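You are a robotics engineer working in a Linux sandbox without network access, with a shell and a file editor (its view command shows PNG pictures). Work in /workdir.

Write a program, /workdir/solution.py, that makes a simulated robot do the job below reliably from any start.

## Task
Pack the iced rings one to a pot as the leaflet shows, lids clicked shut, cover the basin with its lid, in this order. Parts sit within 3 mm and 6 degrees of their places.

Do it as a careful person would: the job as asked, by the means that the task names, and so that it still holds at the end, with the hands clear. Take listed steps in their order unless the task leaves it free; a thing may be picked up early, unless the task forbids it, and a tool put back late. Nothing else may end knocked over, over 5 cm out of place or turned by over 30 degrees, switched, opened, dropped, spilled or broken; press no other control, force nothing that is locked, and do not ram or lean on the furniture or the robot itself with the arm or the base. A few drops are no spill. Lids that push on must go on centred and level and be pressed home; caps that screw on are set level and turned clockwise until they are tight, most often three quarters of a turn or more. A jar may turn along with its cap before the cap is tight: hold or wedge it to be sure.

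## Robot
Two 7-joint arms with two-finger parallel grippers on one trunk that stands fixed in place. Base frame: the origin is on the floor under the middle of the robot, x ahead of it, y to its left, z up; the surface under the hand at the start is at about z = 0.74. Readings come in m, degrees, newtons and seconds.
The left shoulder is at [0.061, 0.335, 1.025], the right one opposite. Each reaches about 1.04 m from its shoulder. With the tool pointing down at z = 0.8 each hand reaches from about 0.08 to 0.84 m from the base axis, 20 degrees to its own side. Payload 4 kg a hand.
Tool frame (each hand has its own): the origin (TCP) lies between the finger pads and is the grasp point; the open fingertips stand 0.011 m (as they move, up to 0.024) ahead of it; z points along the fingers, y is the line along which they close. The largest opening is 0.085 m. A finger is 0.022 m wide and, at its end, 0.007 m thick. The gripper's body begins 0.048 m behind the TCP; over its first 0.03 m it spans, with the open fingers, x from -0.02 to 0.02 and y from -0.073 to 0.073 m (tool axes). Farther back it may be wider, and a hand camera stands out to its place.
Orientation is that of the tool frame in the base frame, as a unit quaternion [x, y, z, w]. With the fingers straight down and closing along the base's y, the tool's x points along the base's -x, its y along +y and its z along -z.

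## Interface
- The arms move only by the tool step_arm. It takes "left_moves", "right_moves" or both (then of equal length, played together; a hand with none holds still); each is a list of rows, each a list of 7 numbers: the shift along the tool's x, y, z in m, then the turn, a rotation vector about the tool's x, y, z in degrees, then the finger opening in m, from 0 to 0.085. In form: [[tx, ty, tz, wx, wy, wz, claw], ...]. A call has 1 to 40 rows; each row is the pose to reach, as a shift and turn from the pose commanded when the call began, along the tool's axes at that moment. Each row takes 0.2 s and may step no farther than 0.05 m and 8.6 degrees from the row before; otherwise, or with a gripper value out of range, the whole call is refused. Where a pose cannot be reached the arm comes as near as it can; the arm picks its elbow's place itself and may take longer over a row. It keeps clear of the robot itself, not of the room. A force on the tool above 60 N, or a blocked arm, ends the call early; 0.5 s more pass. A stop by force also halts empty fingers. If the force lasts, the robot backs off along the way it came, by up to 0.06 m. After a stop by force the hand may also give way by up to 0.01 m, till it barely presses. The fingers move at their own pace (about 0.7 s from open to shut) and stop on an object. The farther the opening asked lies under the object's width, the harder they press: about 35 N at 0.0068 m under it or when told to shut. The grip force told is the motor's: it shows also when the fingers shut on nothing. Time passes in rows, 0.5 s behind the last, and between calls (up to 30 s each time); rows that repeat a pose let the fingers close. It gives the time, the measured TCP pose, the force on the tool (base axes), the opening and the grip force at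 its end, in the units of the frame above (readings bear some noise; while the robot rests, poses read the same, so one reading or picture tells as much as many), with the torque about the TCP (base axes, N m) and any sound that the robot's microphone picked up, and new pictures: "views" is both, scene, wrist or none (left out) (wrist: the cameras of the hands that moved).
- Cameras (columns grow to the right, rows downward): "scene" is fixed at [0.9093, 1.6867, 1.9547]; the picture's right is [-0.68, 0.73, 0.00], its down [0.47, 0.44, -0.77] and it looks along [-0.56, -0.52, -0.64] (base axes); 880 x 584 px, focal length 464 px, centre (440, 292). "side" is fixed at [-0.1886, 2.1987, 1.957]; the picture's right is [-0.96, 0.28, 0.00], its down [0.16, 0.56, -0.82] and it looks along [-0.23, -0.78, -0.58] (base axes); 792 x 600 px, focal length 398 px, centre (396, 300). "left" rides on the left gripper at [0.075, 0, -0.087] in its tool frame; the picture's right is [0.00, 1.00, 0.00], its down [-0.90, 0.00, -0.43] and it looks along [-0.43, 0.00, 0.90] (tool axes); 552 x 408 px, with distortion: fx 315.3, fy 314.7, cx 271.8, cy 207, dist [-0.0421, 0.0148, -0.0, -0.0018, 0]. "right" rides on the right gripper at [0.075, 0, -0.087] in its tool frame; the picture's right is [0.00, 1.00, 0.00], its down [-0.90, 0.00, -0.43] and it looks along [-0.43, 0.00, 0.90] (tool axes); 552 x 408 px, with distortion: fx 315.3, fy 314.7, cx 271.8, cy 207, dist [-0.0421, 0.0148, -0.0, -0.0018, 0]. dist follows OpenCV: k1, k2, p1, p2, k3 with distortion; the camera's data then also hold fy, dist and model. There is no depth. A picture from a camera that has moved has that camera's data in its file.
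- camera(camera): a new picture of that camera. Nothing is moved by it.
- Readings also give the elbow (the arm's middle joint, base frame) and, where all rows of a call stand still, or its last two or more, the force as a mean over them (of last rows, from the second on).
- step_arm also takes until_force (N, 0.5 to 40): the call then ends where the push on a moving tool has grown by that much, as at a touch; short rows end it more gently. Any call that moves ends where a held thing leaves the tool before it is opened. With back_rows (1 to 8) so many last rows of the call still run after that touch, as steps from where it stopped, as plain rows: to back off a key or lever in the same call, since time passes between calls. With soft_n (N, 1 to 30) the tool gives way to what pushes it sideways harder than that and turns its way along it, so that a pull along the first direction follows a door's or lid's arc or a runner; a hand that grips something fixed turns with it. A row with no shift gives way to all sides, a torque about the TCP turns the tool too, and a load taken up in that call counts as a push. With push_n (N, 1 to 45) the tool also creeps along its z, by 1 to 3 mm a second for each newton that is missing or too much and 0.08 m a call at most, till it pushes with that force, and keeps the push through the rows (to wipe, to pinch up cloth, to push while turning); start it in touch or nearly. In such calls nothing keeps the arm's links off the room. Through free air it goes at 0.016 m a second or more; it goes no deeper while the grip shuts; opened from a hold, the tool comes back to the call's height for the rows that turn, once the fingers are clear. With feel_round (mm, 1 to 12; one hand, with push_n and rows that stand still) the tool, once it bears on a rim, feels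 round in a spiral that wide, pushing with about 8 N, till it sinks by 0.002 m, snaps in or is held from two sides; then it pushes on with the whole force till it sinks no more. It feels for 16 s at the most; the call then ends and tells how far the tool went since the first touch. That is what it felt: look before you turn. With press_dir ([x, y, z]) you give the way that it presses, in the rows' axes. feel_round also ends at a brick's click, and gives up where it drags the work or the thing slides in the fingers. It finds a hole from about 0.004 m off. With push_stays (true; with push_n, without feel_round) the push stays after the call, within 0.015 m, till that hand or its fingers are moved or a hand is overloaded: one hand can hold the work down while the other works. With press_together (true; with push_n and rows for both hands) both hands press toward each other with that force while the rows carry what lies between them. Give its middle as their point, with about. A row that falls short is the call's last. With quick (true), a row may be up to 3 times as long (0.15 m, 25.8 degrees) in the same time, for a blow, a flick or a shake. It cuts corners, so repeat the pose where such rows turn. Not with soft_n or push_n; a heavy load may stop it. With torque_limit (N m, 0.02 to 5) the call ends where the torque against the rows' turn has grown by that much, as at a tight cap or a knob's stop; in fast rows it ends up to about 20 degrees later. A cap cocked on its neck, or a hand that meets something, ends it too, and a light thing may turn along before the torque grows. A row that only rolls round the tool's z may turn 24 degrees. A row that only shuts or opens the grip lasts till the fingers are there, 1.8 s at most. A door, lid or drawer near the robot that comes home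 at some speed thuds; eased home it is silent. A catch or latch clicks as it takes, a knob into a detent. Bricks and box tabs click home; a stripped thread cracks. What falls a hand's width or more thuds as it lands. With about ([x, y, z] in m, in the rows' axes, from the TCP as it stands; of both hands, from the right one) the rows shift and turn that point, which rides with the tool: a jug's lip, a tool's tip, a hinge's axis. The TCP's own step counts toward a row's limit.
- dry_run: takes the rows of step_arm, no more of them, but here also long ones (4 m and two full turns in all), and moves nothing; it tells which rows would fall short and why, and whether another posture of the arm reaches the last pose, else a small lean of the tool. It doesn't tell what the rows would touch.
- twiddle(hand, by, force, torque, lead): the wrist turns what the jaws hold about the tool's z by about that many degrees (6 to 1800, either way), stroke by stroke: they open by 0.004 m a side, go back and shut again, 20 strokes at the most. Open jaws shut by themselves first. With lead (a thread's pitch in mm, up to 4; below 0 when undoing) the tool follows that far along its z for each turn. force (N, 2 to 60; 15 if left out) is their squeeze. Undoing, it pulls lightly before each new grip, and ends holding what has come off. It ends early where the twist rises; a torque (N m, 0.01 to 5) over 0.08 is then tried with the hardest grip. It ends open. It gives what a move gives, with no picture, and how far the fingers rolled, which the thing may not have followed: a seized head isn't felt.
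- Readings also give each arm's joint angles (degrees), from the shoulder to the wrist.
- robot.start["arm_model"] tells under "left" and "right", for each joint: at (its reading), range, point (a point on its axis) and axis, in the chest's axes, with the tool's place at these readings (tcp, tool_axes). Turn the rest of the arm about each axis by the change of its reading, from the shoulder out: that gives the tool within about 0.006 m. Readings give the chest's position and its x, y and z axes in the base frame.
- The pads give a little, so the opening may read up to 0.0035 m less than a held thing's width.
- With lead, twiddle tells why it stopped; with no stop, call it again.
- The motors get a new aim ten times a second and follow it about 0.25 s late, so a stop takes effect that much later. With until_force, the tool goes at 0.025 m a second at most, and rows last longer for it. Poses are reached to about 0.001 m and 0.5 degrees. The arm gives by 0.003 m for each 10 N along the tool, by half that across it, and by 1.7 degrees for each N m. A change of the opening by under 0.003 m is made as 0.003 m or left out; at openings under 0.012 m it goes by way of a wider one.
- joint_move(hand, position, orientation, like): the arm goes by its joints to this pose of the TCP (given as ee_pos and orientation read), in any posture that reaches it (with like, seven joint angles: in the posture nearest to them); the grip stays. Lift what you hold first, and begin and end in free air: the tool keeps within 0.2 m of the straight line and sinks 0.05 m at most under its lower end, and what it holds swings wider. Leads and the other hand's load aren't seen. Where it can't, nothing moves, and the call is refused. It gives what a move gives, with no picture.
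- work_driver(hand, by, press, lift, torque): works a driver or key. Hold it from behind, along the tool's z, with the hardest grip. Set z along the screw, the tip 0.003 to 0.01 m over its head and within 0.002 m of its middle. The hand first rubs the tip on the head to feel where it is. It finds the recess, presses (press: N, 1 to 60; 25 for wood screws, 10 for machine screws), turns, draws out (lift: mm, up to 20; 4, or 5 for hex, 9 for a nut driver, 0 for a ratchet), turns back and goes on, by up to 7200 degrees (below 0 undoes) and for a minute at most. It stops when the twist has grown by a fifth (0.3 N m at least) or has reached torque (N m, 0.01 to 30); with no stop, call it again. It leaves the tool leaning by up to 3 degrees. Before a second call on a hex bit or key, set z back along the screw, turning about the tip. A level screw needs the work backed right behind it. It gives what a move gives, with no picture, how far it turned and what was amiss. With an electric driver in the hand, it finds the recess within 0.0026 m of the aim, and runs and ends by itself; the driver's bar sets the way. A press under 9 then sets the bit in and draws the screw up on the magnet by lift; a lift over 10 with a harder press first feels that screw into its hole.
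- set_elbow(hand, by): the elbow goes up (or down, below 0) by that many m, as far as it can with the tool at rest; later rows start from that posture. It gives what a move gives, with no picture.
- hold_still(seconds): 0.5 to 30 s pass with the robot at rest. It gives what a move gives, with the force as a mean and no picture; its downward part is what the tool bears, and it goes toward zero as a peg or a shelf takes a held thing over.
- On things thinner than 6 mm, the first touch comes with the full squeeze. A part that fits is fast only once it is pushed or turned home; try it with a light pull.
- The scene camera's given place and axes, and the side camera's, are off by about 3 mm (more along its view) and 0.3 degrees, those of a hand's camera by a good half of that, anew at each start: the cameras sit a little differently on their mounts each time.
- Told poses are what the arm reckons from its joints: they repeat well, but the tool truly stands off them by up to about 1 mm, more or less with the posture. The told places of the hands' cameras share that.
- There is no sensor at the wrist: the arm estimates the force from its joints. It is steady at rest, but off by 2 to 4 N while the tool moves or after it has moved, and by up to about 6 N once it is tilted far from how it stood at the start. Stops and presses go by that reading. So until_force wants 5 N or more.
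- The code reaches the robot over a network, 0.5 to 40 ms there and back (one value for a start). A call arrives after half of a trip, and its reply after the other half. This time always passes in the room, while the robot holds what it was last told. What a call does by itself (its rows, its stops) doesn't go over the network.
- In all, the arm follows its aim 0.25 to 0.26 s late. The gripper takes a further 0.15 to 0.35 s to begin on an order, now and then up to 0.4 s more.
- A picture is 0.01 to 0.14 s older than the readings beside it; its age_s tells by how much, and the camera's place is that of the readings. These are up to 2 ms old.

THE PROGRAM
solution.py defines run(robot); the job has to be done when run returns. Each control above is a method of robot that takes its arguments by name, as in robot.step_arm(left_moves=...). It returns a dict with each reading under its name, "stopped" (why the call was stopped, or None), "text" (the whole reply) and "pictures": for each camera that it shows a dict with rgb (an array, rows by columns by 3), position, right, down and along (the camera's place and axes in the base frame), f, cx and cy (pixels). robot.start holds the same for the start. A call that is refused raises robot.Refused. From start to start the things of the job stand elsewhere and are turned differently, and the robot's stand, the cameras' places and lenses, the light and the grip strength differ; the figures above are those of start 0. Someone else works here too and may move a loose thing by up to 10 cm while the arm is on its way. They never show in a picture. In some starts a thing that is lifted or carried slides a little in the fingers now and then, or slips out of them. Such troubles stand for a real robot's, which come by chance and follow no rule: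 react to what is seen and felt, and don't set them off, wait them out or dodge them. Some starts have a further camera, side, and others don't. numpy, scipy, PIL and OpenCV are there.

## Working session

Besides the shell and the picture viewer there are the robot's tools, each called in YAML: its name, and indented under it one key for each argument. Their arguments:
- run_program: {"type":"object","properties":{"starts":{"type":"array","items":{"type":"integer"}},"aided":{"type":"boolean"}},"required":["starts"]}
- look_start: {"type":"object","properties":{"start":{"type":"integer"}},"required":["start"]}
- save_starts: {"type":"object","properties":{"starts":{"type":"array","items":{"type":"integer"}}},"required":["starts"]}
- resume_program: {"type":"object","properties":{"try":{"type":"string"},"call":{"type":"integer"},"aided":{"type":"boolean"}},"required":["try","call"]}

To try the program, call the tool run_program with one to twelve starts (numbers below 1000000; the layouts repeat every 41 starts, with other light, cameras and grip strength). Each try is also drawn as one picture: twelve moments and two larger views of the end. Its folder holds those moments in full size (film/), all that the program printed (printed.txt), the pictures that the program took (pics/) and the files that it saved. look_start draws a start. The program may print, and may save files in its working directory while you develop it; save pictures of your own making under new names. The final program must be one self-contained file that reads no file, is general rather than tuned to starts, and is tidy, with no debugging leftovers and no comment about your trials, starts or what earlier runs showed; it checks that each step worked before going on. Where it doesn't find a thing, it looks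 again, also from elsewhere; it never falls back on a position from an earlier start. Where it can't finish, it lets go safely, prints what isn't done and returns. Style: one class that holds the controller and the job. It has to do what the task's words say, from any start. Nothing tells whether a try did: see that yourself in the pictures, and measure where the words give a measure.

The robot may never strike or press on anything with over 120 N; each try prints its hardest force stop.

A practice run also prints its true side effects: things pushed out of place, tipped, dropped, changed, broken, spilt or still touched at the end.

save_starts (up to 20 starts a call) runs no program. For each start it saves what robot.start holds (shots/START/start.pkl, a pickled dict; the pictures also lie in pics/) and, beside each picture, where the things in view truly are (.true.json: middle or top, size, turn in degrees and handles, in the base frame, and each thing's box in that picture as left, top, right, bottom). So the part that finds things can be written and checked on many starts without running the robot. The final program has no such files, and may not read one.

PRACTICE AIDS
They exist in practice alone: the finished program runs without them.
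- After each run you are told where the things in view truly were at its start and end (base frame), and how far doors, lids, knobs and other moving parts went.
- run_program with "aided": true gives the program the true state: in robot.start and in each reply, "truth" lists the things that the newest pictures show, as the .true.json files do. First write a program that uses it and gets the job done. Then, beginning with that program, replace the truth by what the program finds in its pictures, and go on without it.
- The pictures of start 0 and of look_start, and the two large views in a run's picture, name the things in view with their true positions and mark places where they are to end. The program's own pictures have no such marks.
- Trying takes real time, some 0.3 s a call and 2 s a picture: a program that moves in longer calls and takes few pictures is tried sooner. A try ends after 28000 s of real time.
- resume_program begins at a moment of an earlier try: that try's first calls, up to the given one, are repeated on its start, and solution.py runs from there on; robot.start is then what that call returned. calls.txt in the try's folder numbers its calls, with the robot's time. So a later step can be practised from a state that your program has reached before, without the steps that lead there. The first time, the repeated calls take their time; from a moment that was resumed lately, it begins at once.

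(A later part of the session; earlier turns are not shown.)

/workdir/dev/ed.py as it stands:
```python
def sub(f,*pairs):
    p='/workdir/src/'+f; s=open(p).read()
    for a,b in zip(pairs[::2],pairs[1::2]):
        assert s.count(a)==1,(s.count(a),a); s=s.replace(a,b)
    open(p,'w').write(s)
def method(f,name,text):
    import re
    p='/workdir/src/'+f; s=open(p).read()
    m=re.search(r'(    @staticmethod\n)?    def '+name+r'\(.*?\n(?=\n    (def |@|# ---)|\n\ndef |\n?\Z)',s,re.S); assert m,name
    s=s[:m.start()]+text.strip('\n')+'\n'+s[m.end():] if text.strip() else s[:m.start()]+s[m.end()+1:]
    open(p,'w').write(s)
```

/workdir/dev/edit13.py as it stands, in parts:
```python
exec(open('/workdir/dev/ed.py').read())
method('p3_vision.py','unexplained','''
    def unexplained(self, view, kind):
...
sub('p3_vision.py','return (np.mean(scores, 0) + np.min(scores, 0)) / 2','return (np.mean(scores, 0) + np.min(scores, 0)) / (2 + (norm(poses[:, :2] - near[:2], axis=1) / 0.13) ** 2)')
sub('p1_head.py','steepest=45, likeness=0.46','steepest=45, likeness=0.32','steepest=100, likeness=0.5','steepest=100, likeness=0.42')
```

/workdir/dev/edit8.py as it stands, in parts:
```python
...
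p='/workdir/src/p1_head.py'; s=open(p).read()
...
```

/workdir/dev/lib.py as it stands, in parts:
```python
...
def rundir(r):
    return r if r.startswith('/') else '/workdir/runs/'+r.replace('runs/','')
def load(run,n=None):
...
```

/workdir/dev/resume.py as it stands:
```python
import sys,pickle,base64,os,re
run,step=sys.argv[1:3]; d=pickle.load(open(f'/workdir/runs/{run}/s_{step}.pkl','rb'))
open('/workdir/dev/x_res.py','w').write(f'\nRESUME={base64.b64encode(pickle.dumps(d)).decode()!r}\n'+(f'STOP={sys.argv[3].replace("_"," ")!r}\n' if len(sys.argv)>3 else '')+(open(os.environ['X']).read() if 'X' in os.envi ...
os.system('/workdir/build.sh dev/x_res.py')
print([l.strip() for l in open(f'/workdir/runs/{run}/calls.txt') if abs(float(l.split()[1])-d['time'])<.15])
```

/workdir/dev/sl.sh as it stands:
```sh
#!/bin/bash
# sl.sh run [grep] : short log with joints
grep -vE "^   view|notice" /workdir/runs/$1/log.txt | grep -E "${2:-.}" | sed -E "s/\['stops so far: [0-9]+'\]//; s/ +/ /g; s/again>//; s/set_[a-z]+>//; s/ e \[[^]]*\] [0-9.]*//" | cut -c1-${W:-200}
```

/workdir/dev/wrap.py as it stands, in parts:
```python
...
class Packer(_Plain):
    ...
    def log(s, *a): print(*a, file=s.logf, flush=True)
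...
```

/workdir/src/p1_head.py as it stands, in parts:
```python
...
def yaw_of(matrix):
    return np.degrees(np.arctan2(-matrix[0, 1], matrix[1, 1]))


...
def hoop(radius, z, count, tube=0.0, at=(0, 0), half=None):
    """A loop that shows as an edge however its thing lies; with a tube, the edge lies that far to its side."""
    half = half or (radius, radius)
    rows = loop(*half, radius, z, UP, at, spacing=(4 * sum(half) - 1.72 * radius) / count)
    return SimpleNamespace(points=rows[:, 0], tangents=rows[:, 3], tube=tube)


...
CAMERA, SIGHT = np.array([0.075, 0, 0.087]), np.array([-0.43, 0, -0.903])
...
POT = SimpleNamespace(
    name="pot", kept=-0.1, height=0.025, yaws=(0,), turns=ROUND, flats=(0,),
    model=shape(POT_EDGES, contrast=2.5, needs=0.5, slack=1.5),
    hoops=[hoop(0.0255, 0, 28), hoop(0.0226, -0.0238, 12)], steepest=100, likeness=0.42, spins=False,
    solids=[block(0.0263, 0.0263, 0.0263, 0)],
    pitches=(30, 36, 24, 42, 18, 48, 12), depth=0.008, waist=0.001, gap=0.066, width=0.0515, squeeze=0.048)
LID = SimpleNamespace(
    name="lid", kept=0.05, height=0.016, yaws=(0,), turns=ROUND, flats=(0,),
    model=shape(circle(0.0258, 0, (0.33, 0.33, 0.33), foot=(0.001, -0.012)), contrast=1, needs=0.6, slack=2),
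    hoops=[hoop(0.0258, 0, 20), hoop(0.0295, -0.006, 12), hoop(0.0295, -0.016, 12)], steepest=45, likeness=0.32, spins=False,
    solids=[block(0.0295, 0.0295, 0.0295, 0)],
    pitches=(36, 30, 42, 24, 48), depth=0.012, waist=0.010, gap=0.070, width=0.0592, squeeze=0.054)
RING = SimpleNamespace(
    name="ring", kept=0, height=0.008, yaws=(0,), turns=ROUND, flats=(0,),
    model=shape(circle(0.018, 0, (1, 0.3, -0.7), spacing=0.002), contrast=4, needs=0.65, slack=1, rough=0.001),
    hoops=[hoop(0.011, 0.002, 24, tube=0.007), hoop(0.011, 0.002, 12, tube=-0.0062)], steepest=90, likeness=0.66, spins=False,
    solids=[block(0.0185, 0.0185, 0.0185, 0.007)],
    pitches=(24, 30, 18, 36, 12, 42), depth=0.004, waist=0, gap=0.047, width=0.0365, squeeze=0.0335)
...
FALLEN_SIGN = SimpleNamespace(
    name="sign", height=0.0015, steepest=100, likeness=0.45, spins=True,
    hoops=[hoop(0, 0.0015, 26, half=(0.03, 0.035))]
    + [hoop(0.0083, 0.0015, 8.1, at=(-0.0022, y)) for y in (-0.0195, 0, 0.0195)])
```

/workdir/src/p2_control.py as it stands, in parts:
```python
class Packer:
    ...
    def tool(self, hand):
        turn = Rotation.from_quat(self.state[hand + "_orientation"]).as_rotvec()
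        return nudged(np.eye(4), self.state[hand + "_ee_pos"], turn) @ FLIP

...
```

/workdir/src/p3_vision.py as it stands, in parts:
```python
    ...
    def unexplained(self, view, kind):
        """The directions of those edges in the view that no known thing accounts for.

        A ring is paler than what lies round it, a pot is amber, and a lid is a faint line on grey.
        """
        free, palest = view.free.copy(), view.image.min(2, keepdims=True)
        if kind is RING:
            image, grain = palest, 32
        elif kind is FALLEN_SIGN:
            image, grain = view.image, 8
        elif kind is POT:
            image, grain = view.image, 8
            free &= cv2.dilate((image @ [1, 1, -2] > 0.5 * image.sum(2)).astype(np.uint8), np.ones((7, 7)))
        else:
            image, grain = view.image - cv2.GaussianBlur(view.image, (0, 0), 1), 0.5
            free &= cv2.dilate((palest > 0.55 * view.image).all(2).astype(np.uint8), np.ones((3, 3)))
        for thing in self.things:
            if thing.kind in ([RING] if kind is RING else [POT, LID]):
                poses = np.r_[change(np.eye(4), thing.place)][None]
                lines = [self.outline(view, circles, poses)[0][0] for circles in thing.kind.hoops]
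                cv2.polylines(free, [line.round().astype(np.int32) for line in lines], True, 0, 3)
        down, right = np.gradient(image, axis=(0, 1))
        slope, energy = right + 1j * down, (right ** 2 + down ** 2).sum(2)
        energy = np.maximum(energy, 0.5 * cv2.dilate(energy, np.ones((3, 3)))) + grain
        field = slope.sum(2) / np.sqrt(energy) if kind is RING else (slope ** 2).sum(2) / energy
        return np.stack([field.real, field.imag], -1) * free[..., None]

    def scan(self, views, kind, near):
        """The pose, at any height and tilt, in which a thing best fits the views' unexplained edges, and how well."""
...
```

View /workdir/v/a.png

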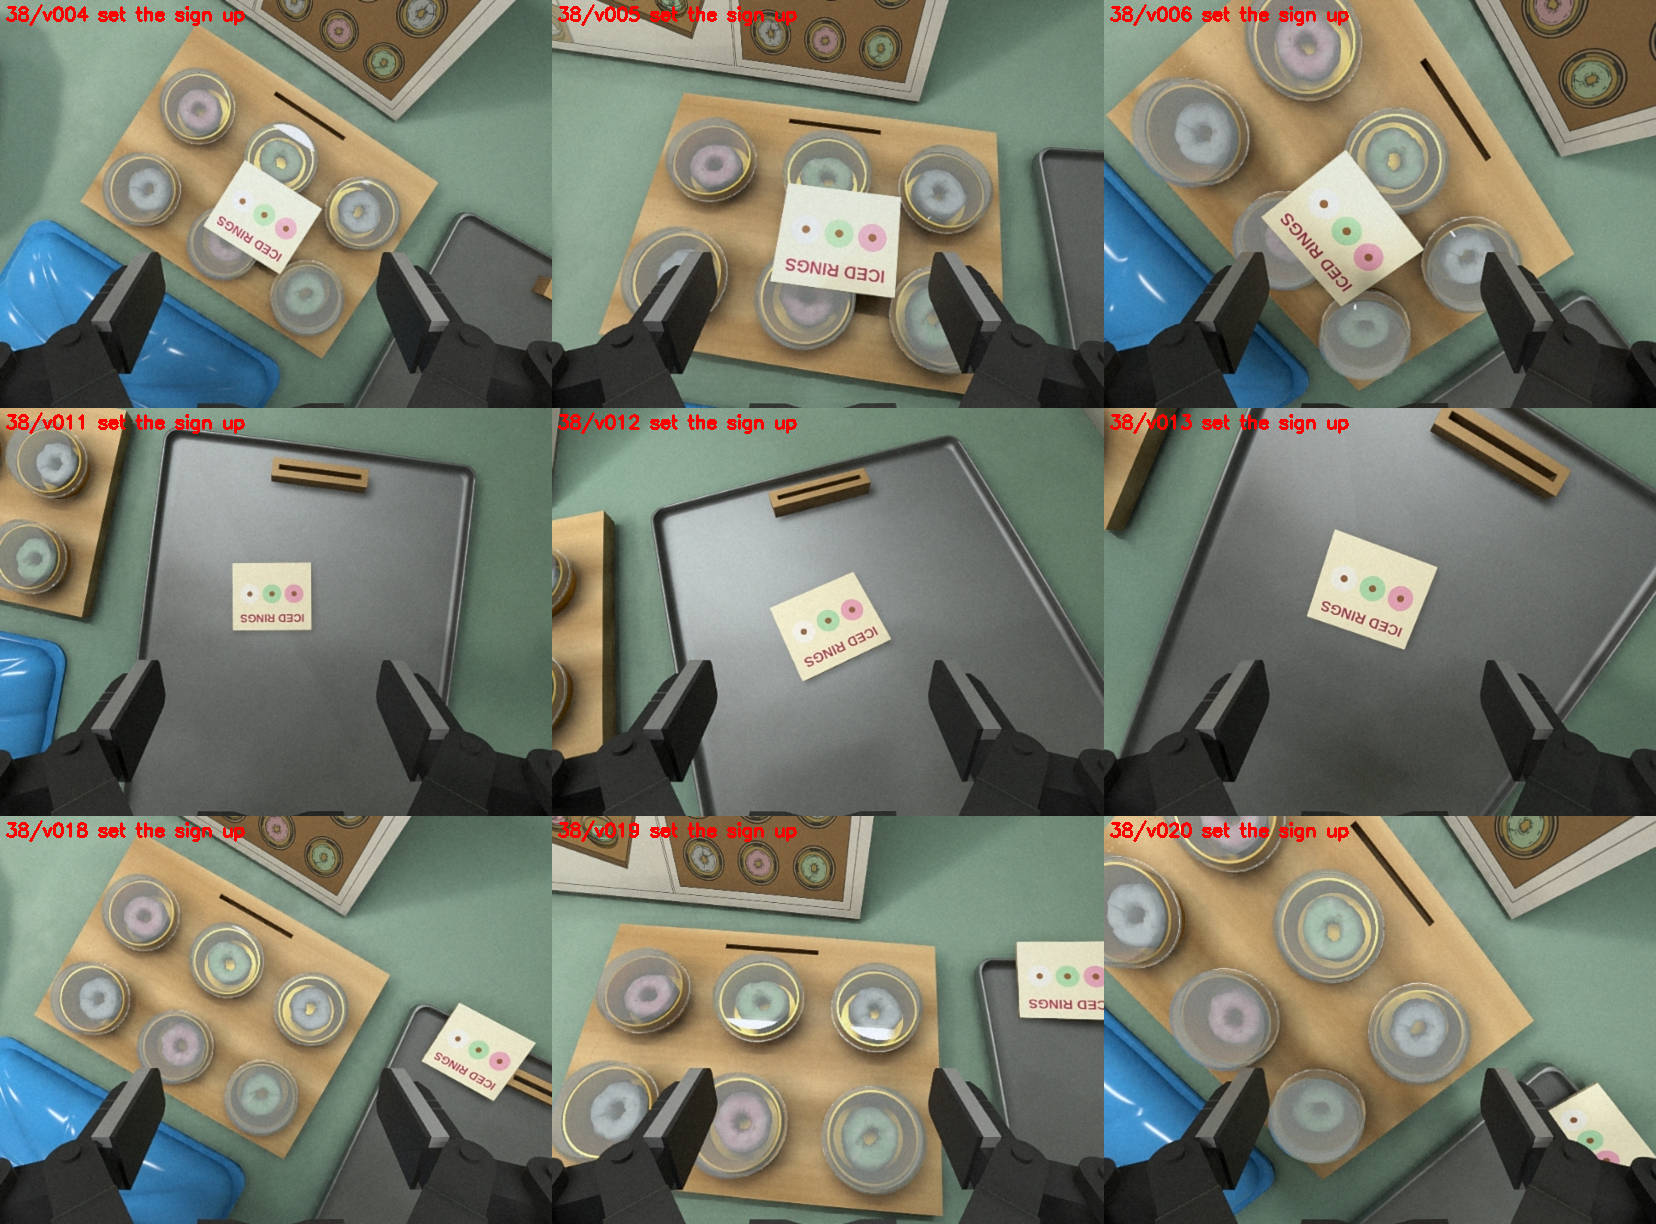

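```bash
cd /workdir; python3 - <<'E'
import sys; sys.path.insert(0,'dev')
from ed import *
sub('p1_head.py','''    hoops=[hoop(0, 0.0015, 26, half=(0.03, 0.035))]
    + [hoop(0.0083, 0.0015, 8.1, at=(-0.0022, y)) for y in (-0.0195, 0, 0.0195)])''','''    hoops=[hoop(0, 0.0015, 26, tube=0.0002, half=(0.03, 0.035))]
    + [hoop(0.0085, 0.0015, 8.1, tube=-0.0002, at=(-0.0022, y)) for y in (0, 0.0195)])''')
sub('p3_vision.py','''        A ring is paler than what lies round it, a pot is amber, and a lid is a faint line on grey.
''','''        A ring and the sign are paler than what lies round them, a pot is amber, and a lid is a faint line on grey.
''','''        if kind is RING:
            image, grain = palest, 32
        elif kind is FALLEN_SIGN:
            image, grain = view.image, 8
''','''        if kind.hoops[0].tube:
            image, grain = palest, 32
''','''thing.kind in ([RING] if kind is RING else [POT, LID]):''','''thing.kind in {"ring": [RING], "sign": []}.get(kind.name, [POT, LID]):''',
'''if kind is RING else (slope ** 2)''','''if kind.hoops[0].tube else (slope ** 2)''')
E
cat > dev/t_sign.py <<'E'
import sys; sys.path.insert(0,'/workdir/dev')
from lib import *
from multiprocessing import Pool
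def one(a):
    run,n=a; P,_=load(run,n); vs=[load(run,n+i)[1] for i in range(3)]
    # point looked at
    A=sum(np.eye(3)-np.outer(d,d) for d in [v.camera[:3,2]-0.1*(-v.camera[:3,1]) for v in vs]); 
    ds=[(lambda d:d/norm(d))(v.tool[:3,:3]@(SIGHT+[.1,0,0])) for v in vs]
    A=sum(np.eye(3)-np.outer(d,d) for d in ds); b=sum((np.eye(3)-np.outer(d,d))@v.camera[:3,3] for d,v in zip(ds,vs)); p=np.linalg.solve(A,b)
    t0=time.time(); T,s=P.scan(vs,FALLEN_SIGN,p); tr=[t for v in vs for t in v.truth if t['name']=='flavour sign']
    return f"{run} {n} {s:.2f} at {T[:3,3].round(3)} tilt {np.degrees(np.arccos(T[2,2])):.0f} spin {yaw_of(T):.0f} "+(f"err {((T[:3,3]-tr[0]['centre'])*1e3).round()} trueoff {norm(p[:2]-tr[0]['centre'][:2])*1e3:.0f} tilt {tr[0]['tilt']}" if tr else '')+f" t{time.time()-t0:.0f}"
jobs=[(r,int(l.split()[1])) for r in sys.argv[1:] for l in open(rundir(r)+'/log.txt') if 'SCAN' in l and 'sign' in l]
for r in Pool(2).imap(one,jobs): print(r,flush=True)
E
OMP_NUM_THREADS=1 python3 dev/t_sign.py 031_start38
```

```text
031_start38 4 0.82 at [0.65  0.045 0.783] tilt 3 spin 180 err [ 0.  0. -1.] trueoff 36 tilt 91 t19
031_start38 7 0.86 at [0.65  0.046 0.784] tilt 1 spin 180 err [ 0.  1. -0.] trueoff 1 tilt 91 t19
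031_start38 11 0.85 at [ 0.622 -0.223  0.744] tilt 1 spin -168 err [-0.  0. -1.] trueoff 10 tilt 90 t19
031_start38 18 0.25 at [ 0.687 -0.003  0.762] tilt 60 spin -155 err [-48. 164.   5.] trueoff 187 tilt 101 t19
031_start38 21 0.25 at [0.785 0.026 0.745] tilt 42 spin 178 err [ 50. 193. -12.] trueoff 209 tilt 101 t18
031_start38 25 0.25 at [0.786 0.056 0.738] tilt 32 spin 178 err [ 51. 223. -19.] trueoff 213 tilt 101 t18
031_start38 28 0.27 at [0.812 0.034 0.774] tilt 79 spin -1 err [ 77. 201.  17.] trueoff 231 tilt 101 t19
031_start38 32 0.24 at [0.796 0.086 0.756] tilt 8 spin -90 err [ 61. 253.  -1.] trueoff 226 tilt 101 t19
031_start38 36 0.22 at [0.795 0.081 0.751] tilt 9 spin -90 err [ 60. 248.  -6.] trueoff 219 tilt 101 t18
031_start38 40 0.21 at [0.759 0.034 0.75 ] tilt 64 spin -179 err [ 24. 201.  -7.] trueoff 232 tilt 101 t19
031_start38 43 0.23 at [0.712 0.068 0.759] tilt 8 spin 179 err [-23. 235.   2.] trueoff 210 tilt 101 t19
031_start38 47 0.23 at [0.71  0.054 0.757] tilt 7 spin 179 err [-25. 221.   0.] trueoff 210 tilt 101 t20
031_start38 50 0.22 at [0.697 0.075 0.754] tilt 50 spin 173 err [-38. 242.  -3.] trueoff 236 tilt 101 t18
031_start38 54 0.22 at [0.712 0.061 0.763] tilt 21 spin 179 err [-23. 228.   6.] trueoff 258 tilt 101 t18
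031_start38 58 0.24 at [0.709 0.122 0.762] tilt 40 spin 22 err [-26. 289.   5.] trueoff 265 tilt 101 t17
031_start38 61 0.22 at [0.761 0.066 0.751] tilt 63 spin -179 err [ 26. 233.  -6.] trueoff 252 tilt 101 t17
```

```bash
cd /workdir; sed -i 's/likeness=0.45, spins=True/likeness=0.6, spins=True/' src/p1_head.py; X=dev/x_all.py python3 dev/resume.py 025_start38 set_the_sign_up cover_the_basin
```

```text
1482 solution.py
['318 899.9 s step_arm']
```

resume_program:
  try: "025_start38"
  call: 318
  aided: true

```text
start 38: the program ran to its end; ended at 2758 s after 413 calls; force stops 0; side effects: none; picture: runs/032_start38/film.png
truly, at the start (base frame, m): filling board middle [0.666, 0.059, 0.748], turned -91.0 degrees; biscuit pot middle [0.429, -0.179, 0.756], turned -86.0 degrees; iced ring middle [0.554, 0.479, 0.75], turned 21.0 degrees; biscuit pot middle [0.436, -0.265, 0.756], turned -86.0 degrees; iced ring middle [0.536, 0.36, 0.75], turned 71.0 degrees; biscuit pot middle [0.442, -0.351, 0.756], turned -86.0 degrees; iced ring middle [0.573, 0.43, 0.75], turned 121.0 degrees; biscuit pot middle [0.504, -0.188, 0.756], turned -155.0 degrees; iced ring middle [0.479, 0.505, 0.75], turned 171.0 degrees; biscuit pot middle [0.514, -0.259, 0.756], turned -86.0 degrees; iced ring middle [0.592, 0.382, 0.75], turned -139.0 degrees; biscuit pot middle [0.521, -0.345, 0.756], turned -86.0 degrees; iced ring middle [0.498, 0.457, 0.75], turned -89.0 degrees; flavour sign middle [0.735, -0.243, 0.774], turned -86.0 degrees; pot lid middle [0.587, -0.168, 0.752], turned -86.0 degrees; pot lid middle [0.593, -0.253, 0.752], turned -86.0 degrees
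truly, at the end (base frame, m): filling board middle [0.666, 0.059, 0.748], turned -91.0 degrees; biscuit pot middle [0.617, 0.139, 0.759], turned -27.0 degrees; iced ring middle [0.617, 0.059, 0.758], turned 1.0 degrees; biscuit pot middle [0.616, 0.06, 0.759], turned -107.0 degrees; iced ring middle [0.696, 0.058, 0.758], turned 120.0 degrees; biscuit pot middle [0.615, -0.02, 0.759], turned -25.0 degrees; iced ring middle [0.618, 0.138, 0.758], turned 85.0 degrees; biscuit pot middle [0.695, 0.058, 0.759], turned -168.0 degrees; iced ring middle [0.697, -0.022, 0.758], turned 92.0 degrees; biscuit pot middle [0.696, -0.021, 0.759], turned -66.0 degrees; iced ring middle [0.697, 0.138, 0.758], turned -121.0 degrees; biscuit pot middle [0.698, 0.138, 0.759], turned -46.0 degrees; flavour sign middle [0.744, 0.058, 0.777], turned -91.0 degrees; pot lid middle [0.696, -0.021, 0.775], turned -87.0 degrees; pot lid middle [0.698, 0.138, 0.774], turned -59.0 degrees; pot lid middle [0.617, 0.139, 0.775], turned -26.0 degrees
set the sign up: the load has left the fingers
set the sign up: the load has left the fingers
set the sign up: the load has left the fingers
set the sign up: the load has left the fingers
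set the sign up: the load has left the fingers
set the sign up: the sign is not to be seen
set the sign up: the load has left the fingers
The job is done.
```

```bash
cd /workdir; W=190 dev/sl.sh $(ls runs | tail -1) "=====|DROP|!!!!|SCAN|plan|seize n|put_back>lower|slotted ok|leant"
```

```text
===== set the sign up 0
 plan right sign [ 0.734 -0.243] yaw 4 pitch 52 clear 19.3 t 0.0
 920.2 r take_sign>take>seize n3 p [ 0.7287 -0.2438 0.7925] y4 pi52 F [-0.8, 0.8, 0.0] w 0.0701 7.5 q [ 46 71 61 111 -146 49 104] ey -0.05 
DROP sign [0.69 0.02 0.878]
!!!! RuntimeError('the load has left the fingers')
 SCAN 4 sign 0.81 [0.652 0.046 0.784] tilt 3 off 36 err [-0. 0. 0.] true tilt 91 t 18
 SCAN 7 sign 0.86 [0.652 0.046 0.784] tilt 3 off 0 err [-0. 0. 0.] true tilt 91 t 20
 plan right sign [0.662 0.046] yaw -1 pitch 25 clear 6.1 t 0.1
1015.3 r regrip_sign>seize n3 p [0.6609 0.0466 0.797 ] y-1 pi25 F [-1.9, 0.2, 0.0] w 0.0701 7.9 q [ 67 71 69 72 -64 52 -3] ey 0.03 
1035.0 r regrip_sign>put_back>lower n36 p [ 0.63 -0.2193 0.763 ] y12 pi24 F [-3.1, 0.6, 2.2] w 0.0701 7.9 q [ 42 55 50 106 -90 36 74] ey -0.1 
 SCAN 11 sign 0.84 [ 0.62 -0.221 0.745] tilt 1 off 10 err [ 0. -0. -0.] true tilt 90 t 12
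 plan right sign [ 0.603 -0.225] yaw 12 pitch 37 clear 20.0 t 0.0
1085.4 r regrip_sign>seize n3 p [ 0.601 -0.2259 0.7634] y-168 pi-37 F [-0.9, -0.7, 0.5] w 0.0701 7.9 q [ 52 66 64 124 -128 56 -77] ey -0.03 
 fit SIGN_FACE slotted ok sup 0.96 sh 1.00 [0.7438 0.0579 0.807 ] y-0.6 d [0.2 0.1 0. ] err [-0.2 -0.1] top 0.807 tilt 0
===== set the sign up 240
 plan right sign [0.744 0.058] yaw -1 pitch 52 clear 17.1 t 0.0
1132.5 r regrip_sign>seize n3 p [0.7377 0.0578 0.7985] y-1 pi52 F [-0.9, 1.5, -1.1] w 0.0701 7.7 q [ 73 81 71 77 -78 22 2] ey 0.07 
DROP sign [ 0.71 -0.091 0.881]
!!!! RuntimeError('the load has left the fingers')
 SCAN 18 sign 0.26 [ 0.687 -0.003 0.763] tilt 51 off 18 err [-76. 131. 11.] true tilt 80 t 12
 SCAN 21 sign 0.25 [0.782 0.045 0.78 ] tilt 67 off 31 err [ 19. 179. 28.] true tilt 80 t 11
 SCAN 24 sign 0.26 [0.696 0.057 0.766] tilt 41 off 54 err [-67. 191. 14.] true tilt 80 t 11
 SCAN 27 sign 0.28 [0.635 0.133 0.757] tilt 47 off 42 err [-128. 267. 5.] true tilt 80 t 11
 SCAN 30 sign 0.26 [0.537 0.043 0.745] tilt 18 off 70 err [-226. 177. -7.] true tilt 80 t 11
 SCAN 33 sign 0.25 [ 0.626 -0.032 0.748] tilt 18 off 37 err [-137. 102. -4.] true tilt 80 t 10
 SCAN 36 sign 0.56 [ 0.763 -0.132 0.755] tilt 17 off 73 err [-0. 2. 3.] true tilt 80 t 10
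 SCAN 39 sign 0.87 [ 0.763 -0.133 0.751] tilt 14 off 1 err [ 0. 1. -1.] true tilt 80 t 11
 plan right sign [ 0.777 -0.119] yaw 44 pitch 25 clear 6.7 t 0.0
1340.2 r regrip_sign>seize n3 p [ 0.7765 -0.1199 0.761 ] y44 pi25 F [-1.9, 0.2, 0.2] w 0.0698 5.7 q [ 30 69 47 63 -74 56 72] ey -0.14 
1353.4 r regrip_sign>put_back>lower n36 p [ 0.6298 -0.22 0.7634] y11 pi35 F [-1.7, 0.6, 1.6] w 0.0698 6.1 q [ 45 58 52 117 -122 41 103] ey -0.08 
 SCAN 43 sign 0.82 [ 0.613 -0.224 0.744] tilt 4 off 17 err [-0. 0. -1.] true tilt 90 t 10
 plan right sign [ 0.595 -0.227] yaw 11 pitch 34 clear 20.0 t 0.0
1401.7 r regrip_sign>seize n3 p [ 0.5935 -0.2275 0.7643] y-169 pi-34 F [-1.0, 0.1, -1.8] w 0.0701 7.3 q [ 53 66 66 123 -121 55 -83] ey -0.03 
 fit SIGN_FACE slotted ok sup 1.00 sh 1.00 [0.744 0.0577 0.807 ] y-0.8 d [ 0.4 -0.1 0. ] err [ 0. -0.3] top 0.807 tilt 0
===== set the sign up 598
 plan right sign [0.744 0.058] yaw -1 pitch 52 clear 17.1 t 0.0
1448.5 r regrip_sign>seize n3 p [0.7382 0.0576 0.7988] y-1 pi52 F [-2.1, -0.2, -1.0] w 0.0701 7.9 q [ 72 81 71 77 -78 22 2] ey 0.06 
DROP sign [ 0.71 -0.092 0.881]
!!!! RuntimeError('the load has left the fingers')
 SCAN 50 sign 0.28 [ 0.683 -0.003 0.767] tilt 43 off 19 err [-22. 113. 14.] true tilt 84 t 12
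 SCAN 53 sign 0.25 [0.798 0.026 0.768] tilt 73 off 21 err [ 93. 142. 15.] true tilt 84 t 11
 SCAN 56 sign 0.26 [0.702 0.118 0.763] tilt 42 off 44 err [ -3. 234. 10.] true tilt 84 t 11
 SCAN 59 sign 0.28 [0.633 0.065 0.755] tilt 33 off 29 err [-72. 181. 2.] true tilt 84 t 11
 SCAN 62 sign 0.26 [ 0.628 -0.003 0.757] tilt 18 off 31 err [-77. 113. 4.] true tilt 84 t 10
 SCAN 65 sign 0.72 [ 0.705 -0.116 0.753] tilt 11 off 78 err [ 0. 0. -0.] true tilt 84 t 10
 SCAN 68 sign 0.86 [ 0.705 -0.115 0.752] tilt 9 off 0 err [ 0. 1. -1.] true tilt 84 t 11
 plan right sign [ 0.722 -0.126] yaw -33 pitch 25 clear 12.1 t 0.1
1642.2 r regrip_sign>seize n3 p [ 0.7218 -0.1255 0.7651] y-33 pi25 F [-0.6, 1.1, -1.0] w 0.0698 6.4 q [ 55 79 75 68 -63 58 -27] ey 0.0 
1656.2 r regrip_sign>put_back>lower n38 p [ 0.6297 -0.2201 0.7638] y11 pi31 F [-1.4, -0.1, 3.4] w 0.0698 6.1 q [ -6 49 -24 112 -56 -18 65] ey -0.37 
 SCAN 72 sign 0.82 [ 0.611 -0.223 0.745] tilt 1 off 19 err [ 0. 1. -0.] true tilt 90 t 11
 plan right sign [ 0.594 -0.227] yaw 11 pitch 37 clear 20.0 t 0.0
1707.0 r regrip_sign>seize n3 p [ 0.5924 -0.2274 0.7639] y-169 pi-37 F [-0.7, 0.1, -0.5] w 0.0701 8.8 q [ 53 66 64 126 -128 56 -77] ey -0.03 
 fit SIGN_FACE slotted ok sup 1.00 sh 1.00 [0.7439 0.0578 0.807 ] y-0.7 d [0.2 0.1 0. ] err [-0.1 -0.2] top 0.807 tilt 0
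===== set the sign up 917
 plan right sign [0.744 0.058] yaw -1 pitch 52 clear 17.1 t 0.0
1753.7 r regrip_sign>seize n3 p [0.7368 0.0575 0.7982] y-1 pi52 F [-1.4, 1.3, -1.6] w 0.0701 7.3 q [ 73 82 72 77 -78 23 1] ey 0.07 
DROP sign [0.687 0.04 0.878]
!!!! RuntimeError('the load has left the fingers')
 SCAN 79 sign 0.60 [0.759 0.048 0.758] tilt 28 off 78 err [-1. 0. 0.] true tilt 117 t 12
 SCAN 82 sign 0.80 [0.76 0.048 0.757] tilt 29 off 1 err [-0. 0. -1.] true tilt 117 t 12
 plan right sign [0.743 0.052] yaw -9 pitch 25 clear 6.8 t 0.0
1847.9 r regrip_sign>seize n3 p [0.7423 0.0517 0.779 ] y-9 pi25 F [-0.9, 1.7, 0.2] w 0.0704 9.8 q [ 54 79 70 45 -58 61 -25] ey 0.0 
1872.3 r regrip_sign>put_back>lower n40 p [ 0.6298 -0.2193 0.7971] y-169 pi-5 F [0.8, 0.6, -1.0] w 0.0701 9.1 q [ 47 79 92 84 -83 89 -131] ey -0.03 ["stopped in row 33 (right hand): the forc
 SCAN 86 sign 0.82 [ 0.642 -0.216 0.745] tilt 2 off 13 err [0. 0. 0.] true tilt 90 t 10
 plan right sign [ 0.625 -0.22 ] yaw 14 pitch 37 clear 20.0 t 0.0
1926.0 r regrip_sign>seize n3 p [ 0.623 -0.2203 0.7639] y-166 pi-37 F [-0.5, 0.2, -0.9] w 0.0701 7.5 q [ 50 66 64 120 -124 55 -79] ey -0.04 
 fit SIGN_FACE slotted ok sup 1.00 sh 1.00 [0.7438 0.0576 0.807 ] y-0.7 d [-0.1 0. 0. ] err [-0.2 -0.4] top 0.807 tilt 0
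===== set the sign up 1099
 plan right sign [0.744 0.058] yaw -1 pitch 52 clear 17.1 t 0.0
1972.8 r regrip_sign>seize n3 p [0.738 0.0579 0.7987] y-1 pi52 F [-0.9, 1.7, -2.2] w 0.0701 7.5 q [ 73 82 72 77 -78 22 0] ey 0.06 
DROP sign [0.685 0.052 0.878]
!!!! RuntimeError('the load has left the fingers')
 SCAN 93 sign 0.24 [0.629 0.069 0.752] tilt 36 off 56 err [-52. 6. -61.] true tilt 0 t 11
 SCAN 96 sign 0.28 [0.774 0.065 0.775] tilt 45 off 7 err [ 93. 2. -38.] true tilt 0 t 13
 SCAN 99 sign 0.28 [0.696 0.139 0.758] tilt 46 off 33 err [-28. 78. -26.] true tilt 112 t 13
 SCAN 102 sign 0.27 [0.619 0.139 0.764] tilt 49 off 20 err [-146. 76. 9.] true tilt 116 t 20
 SCAN 105 sign 0.28 [0.537 0.067 0.745] tilt 15 off 57 err [-228. 4. -10.] true tilt 116 t 21
 SCAN 108 sign 0.28 [ 0.616 -0.001 0.761] tilt 29 off 29 err [-149. -64. 6.] true tilt 116 t 19
 SCAN 111 sign 0.25 [ 0.697 -0.017 0.751] tilt 38 off 32 err [-68. -80. -4.] true tilt 116 t 14
 SCAN 114 sign 0.27 [ 0.729 -0.267 0.737] tilt 22 off 25 err [ -36. -330. -18.] true tilt 116 t 20
 SCAN 117 sign 0.24 [ 0.766 -0.243 0.748] tilt 15 off 60 err [ 1. -306. -7.] true tilt 116 t 18
 SCAN 120 sign 0.26 [ 0.718 -0.145 0.749] tilt 12 off 65 err [ -47. -208. -6.] true tilt 116 t 11
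 SCAN 123 sign 0.31 [ 0.718 -0.148 0.756] tilt 17 off 32 err [ -47. -211. 1.] true tilt 116 t 12
 SCAN 126 sign 0.25 [ 0.729 -0.265 0.749] tilt 18 off 87 err [ -36. -328. -6.] true tilt 116 t 11
 SCAN 129 sign 0.29 [ 0.732 -0.284 0.747] tilt 21 off 55 err [ -33. -347. -8.] true tilt 116 t 11
 SCAN 132 sign 0.23 [ 0.741 -0.285 0.769] tilt 57 off 54 err [ -24. -348. 14.] true tilt 116 t 13
!!!! RuntimeError('the sign is not to be seen')
 SCAN 136 sign 0.60 [0.764 0.064 0.755] tilt 29 off 80 err [-1. 1. -0.] true tilt 116 t 11
 SCAN 139 sign 0.73 [0.764 0.063 0.755] tilt 31 off 0 err [-1. 0. -0.] true tilt 116 t 12
 plan right sign [0.755 0.064] yaw -2 pitch 25 clear 6.3 t 0.0
2411.4 r regrip_sign>seize n3 p [0.7542 0.0637 0.7778] y-2 pi25 F [-0.2, 0.4, -0.5] w 0.0701 7.3 q [ 52 79 68 42 -58 60 -19] ey -0.01 
2436.1 r regrip_sign>put_back>lower n40 p [ 0.6306 -0.2187 0.7948] y-168 pi-6 F [-0.4, 1.4, -1.5] w 0.0701 9.2 q [ 47 79 91 84 -84 89 -131] ey -0.03 ["stopped in row 34 (right hand): the for
 SCAN 143 sign 0.82 [ 0.649 -0.215 0.745] tilt 2 off 20 err [-0. 0. -0.] true tilt 90 t 11
 plan right sign [ 0.631 -0.219] yaw 13 pitch 36 clear 20.0 t 0.0
2491.3 r regrip_sign>seize n3 p [ 0.6295 -0.2198 0.7642] y-167 pi-36 F [-1.3, 0.1, -0.4] w 0.0701 7.2 q [ 50 66 64 118 -122 54 -83] ey -0.04 
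 fit SIGN_FACE slotted ok sup 0.99 sh 1.00 [0.7436 0.058 0.807 ] y-0.8 d [0. 0.4 0. ] err [-0.4 -0. ] top 0.807 tilt 0
===== set the sign up 1610
 plan right sign [0.744 0.058] yaw -1 pitch 52 clear 17.1 t 0.0
2538.9 r regrip_sign>seize n3 p [0.7377 0.0579 0.7991] y-1 pi52 F [-0.5, 0.9, -2.5] w 0.0701 7.4 q [ 73 82 73 77 -79 23 1] ey 0.07 
DROP sign [0.687 0.037 0.878]
!!!! RuntimeError('the load has left the fingers')
 SCAN 150 sign 0.24 [0.629 0.079 0.751] tilt 15 off 60 err [-80. 24. -34.] true tilt 90 t 11
 SCAN 153 sign 0.72 [0.709 0.055 0.784] tilt 2 off 66 err [-0. -0. -1.] true tilt 90 t 11
 SCAN 156 sign 0.88 [0.709 0.055 0.784] tilt 2 off 0 err [-0. 0. -1.] true tilt 90 t 11
 plan right sign [0.709 0.055] yaw 16 pitch 35 clear 5.8 t 0.1
2646.4 r regrip_sign>seize n3 p [0.7071 0.0548 0.7964] y16 pi35 F [-0.6, 1.3, -0.7] w 0.0701 7.1 q [ 62 67 57 77 -76 34 30] ey 0.01 
2671.7 r regrip_sign>put_back>lower n40 p [ 0.6316 -0.2205 0.7648] y-169 pi-5 F [1.0, 0.1, 3.6] w 0.0701 9.3 q [ 46 82 89 84 -86 87 -131] ey -0.03 
2672.7 r regrip_sign>put_back>lower n2 p [ 0.6297 -0.2201 0.7608] y-169 pi-5 F [1.7, 1.0, 5.1] w 0.0701 8.5 q [ 47 82 89 85 -86 86 -130] ey -0.03 
 SCAN 160 sign 0.83 [ 0.638 -0.218 0.744] tilt 2 off 9 err [ 0. 0. -1.] true tilt 90 t 11
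 plan right sign [ 0.629 -0.22 ] yaw 11 pitch 37 clear 20.0 t 0.0
2728.4 r regrip_sign>seize n3 p [ 0.6268 -0.2206 0.7636] y-169 pi-37 F [-1.0, -0.3, -0.3] w 0.0701 7.7 q [ 52 67 64 119 -125 53 -83] ey -0.03 
 fit SIGN_FACE slotted ok sup 1.00 sh 1.00 [0.7436 0.0576 0.807 ] y-0.7 d [-0. 0. 0.] err [-0.4 -0.4] top 0.807 tilt 0
```

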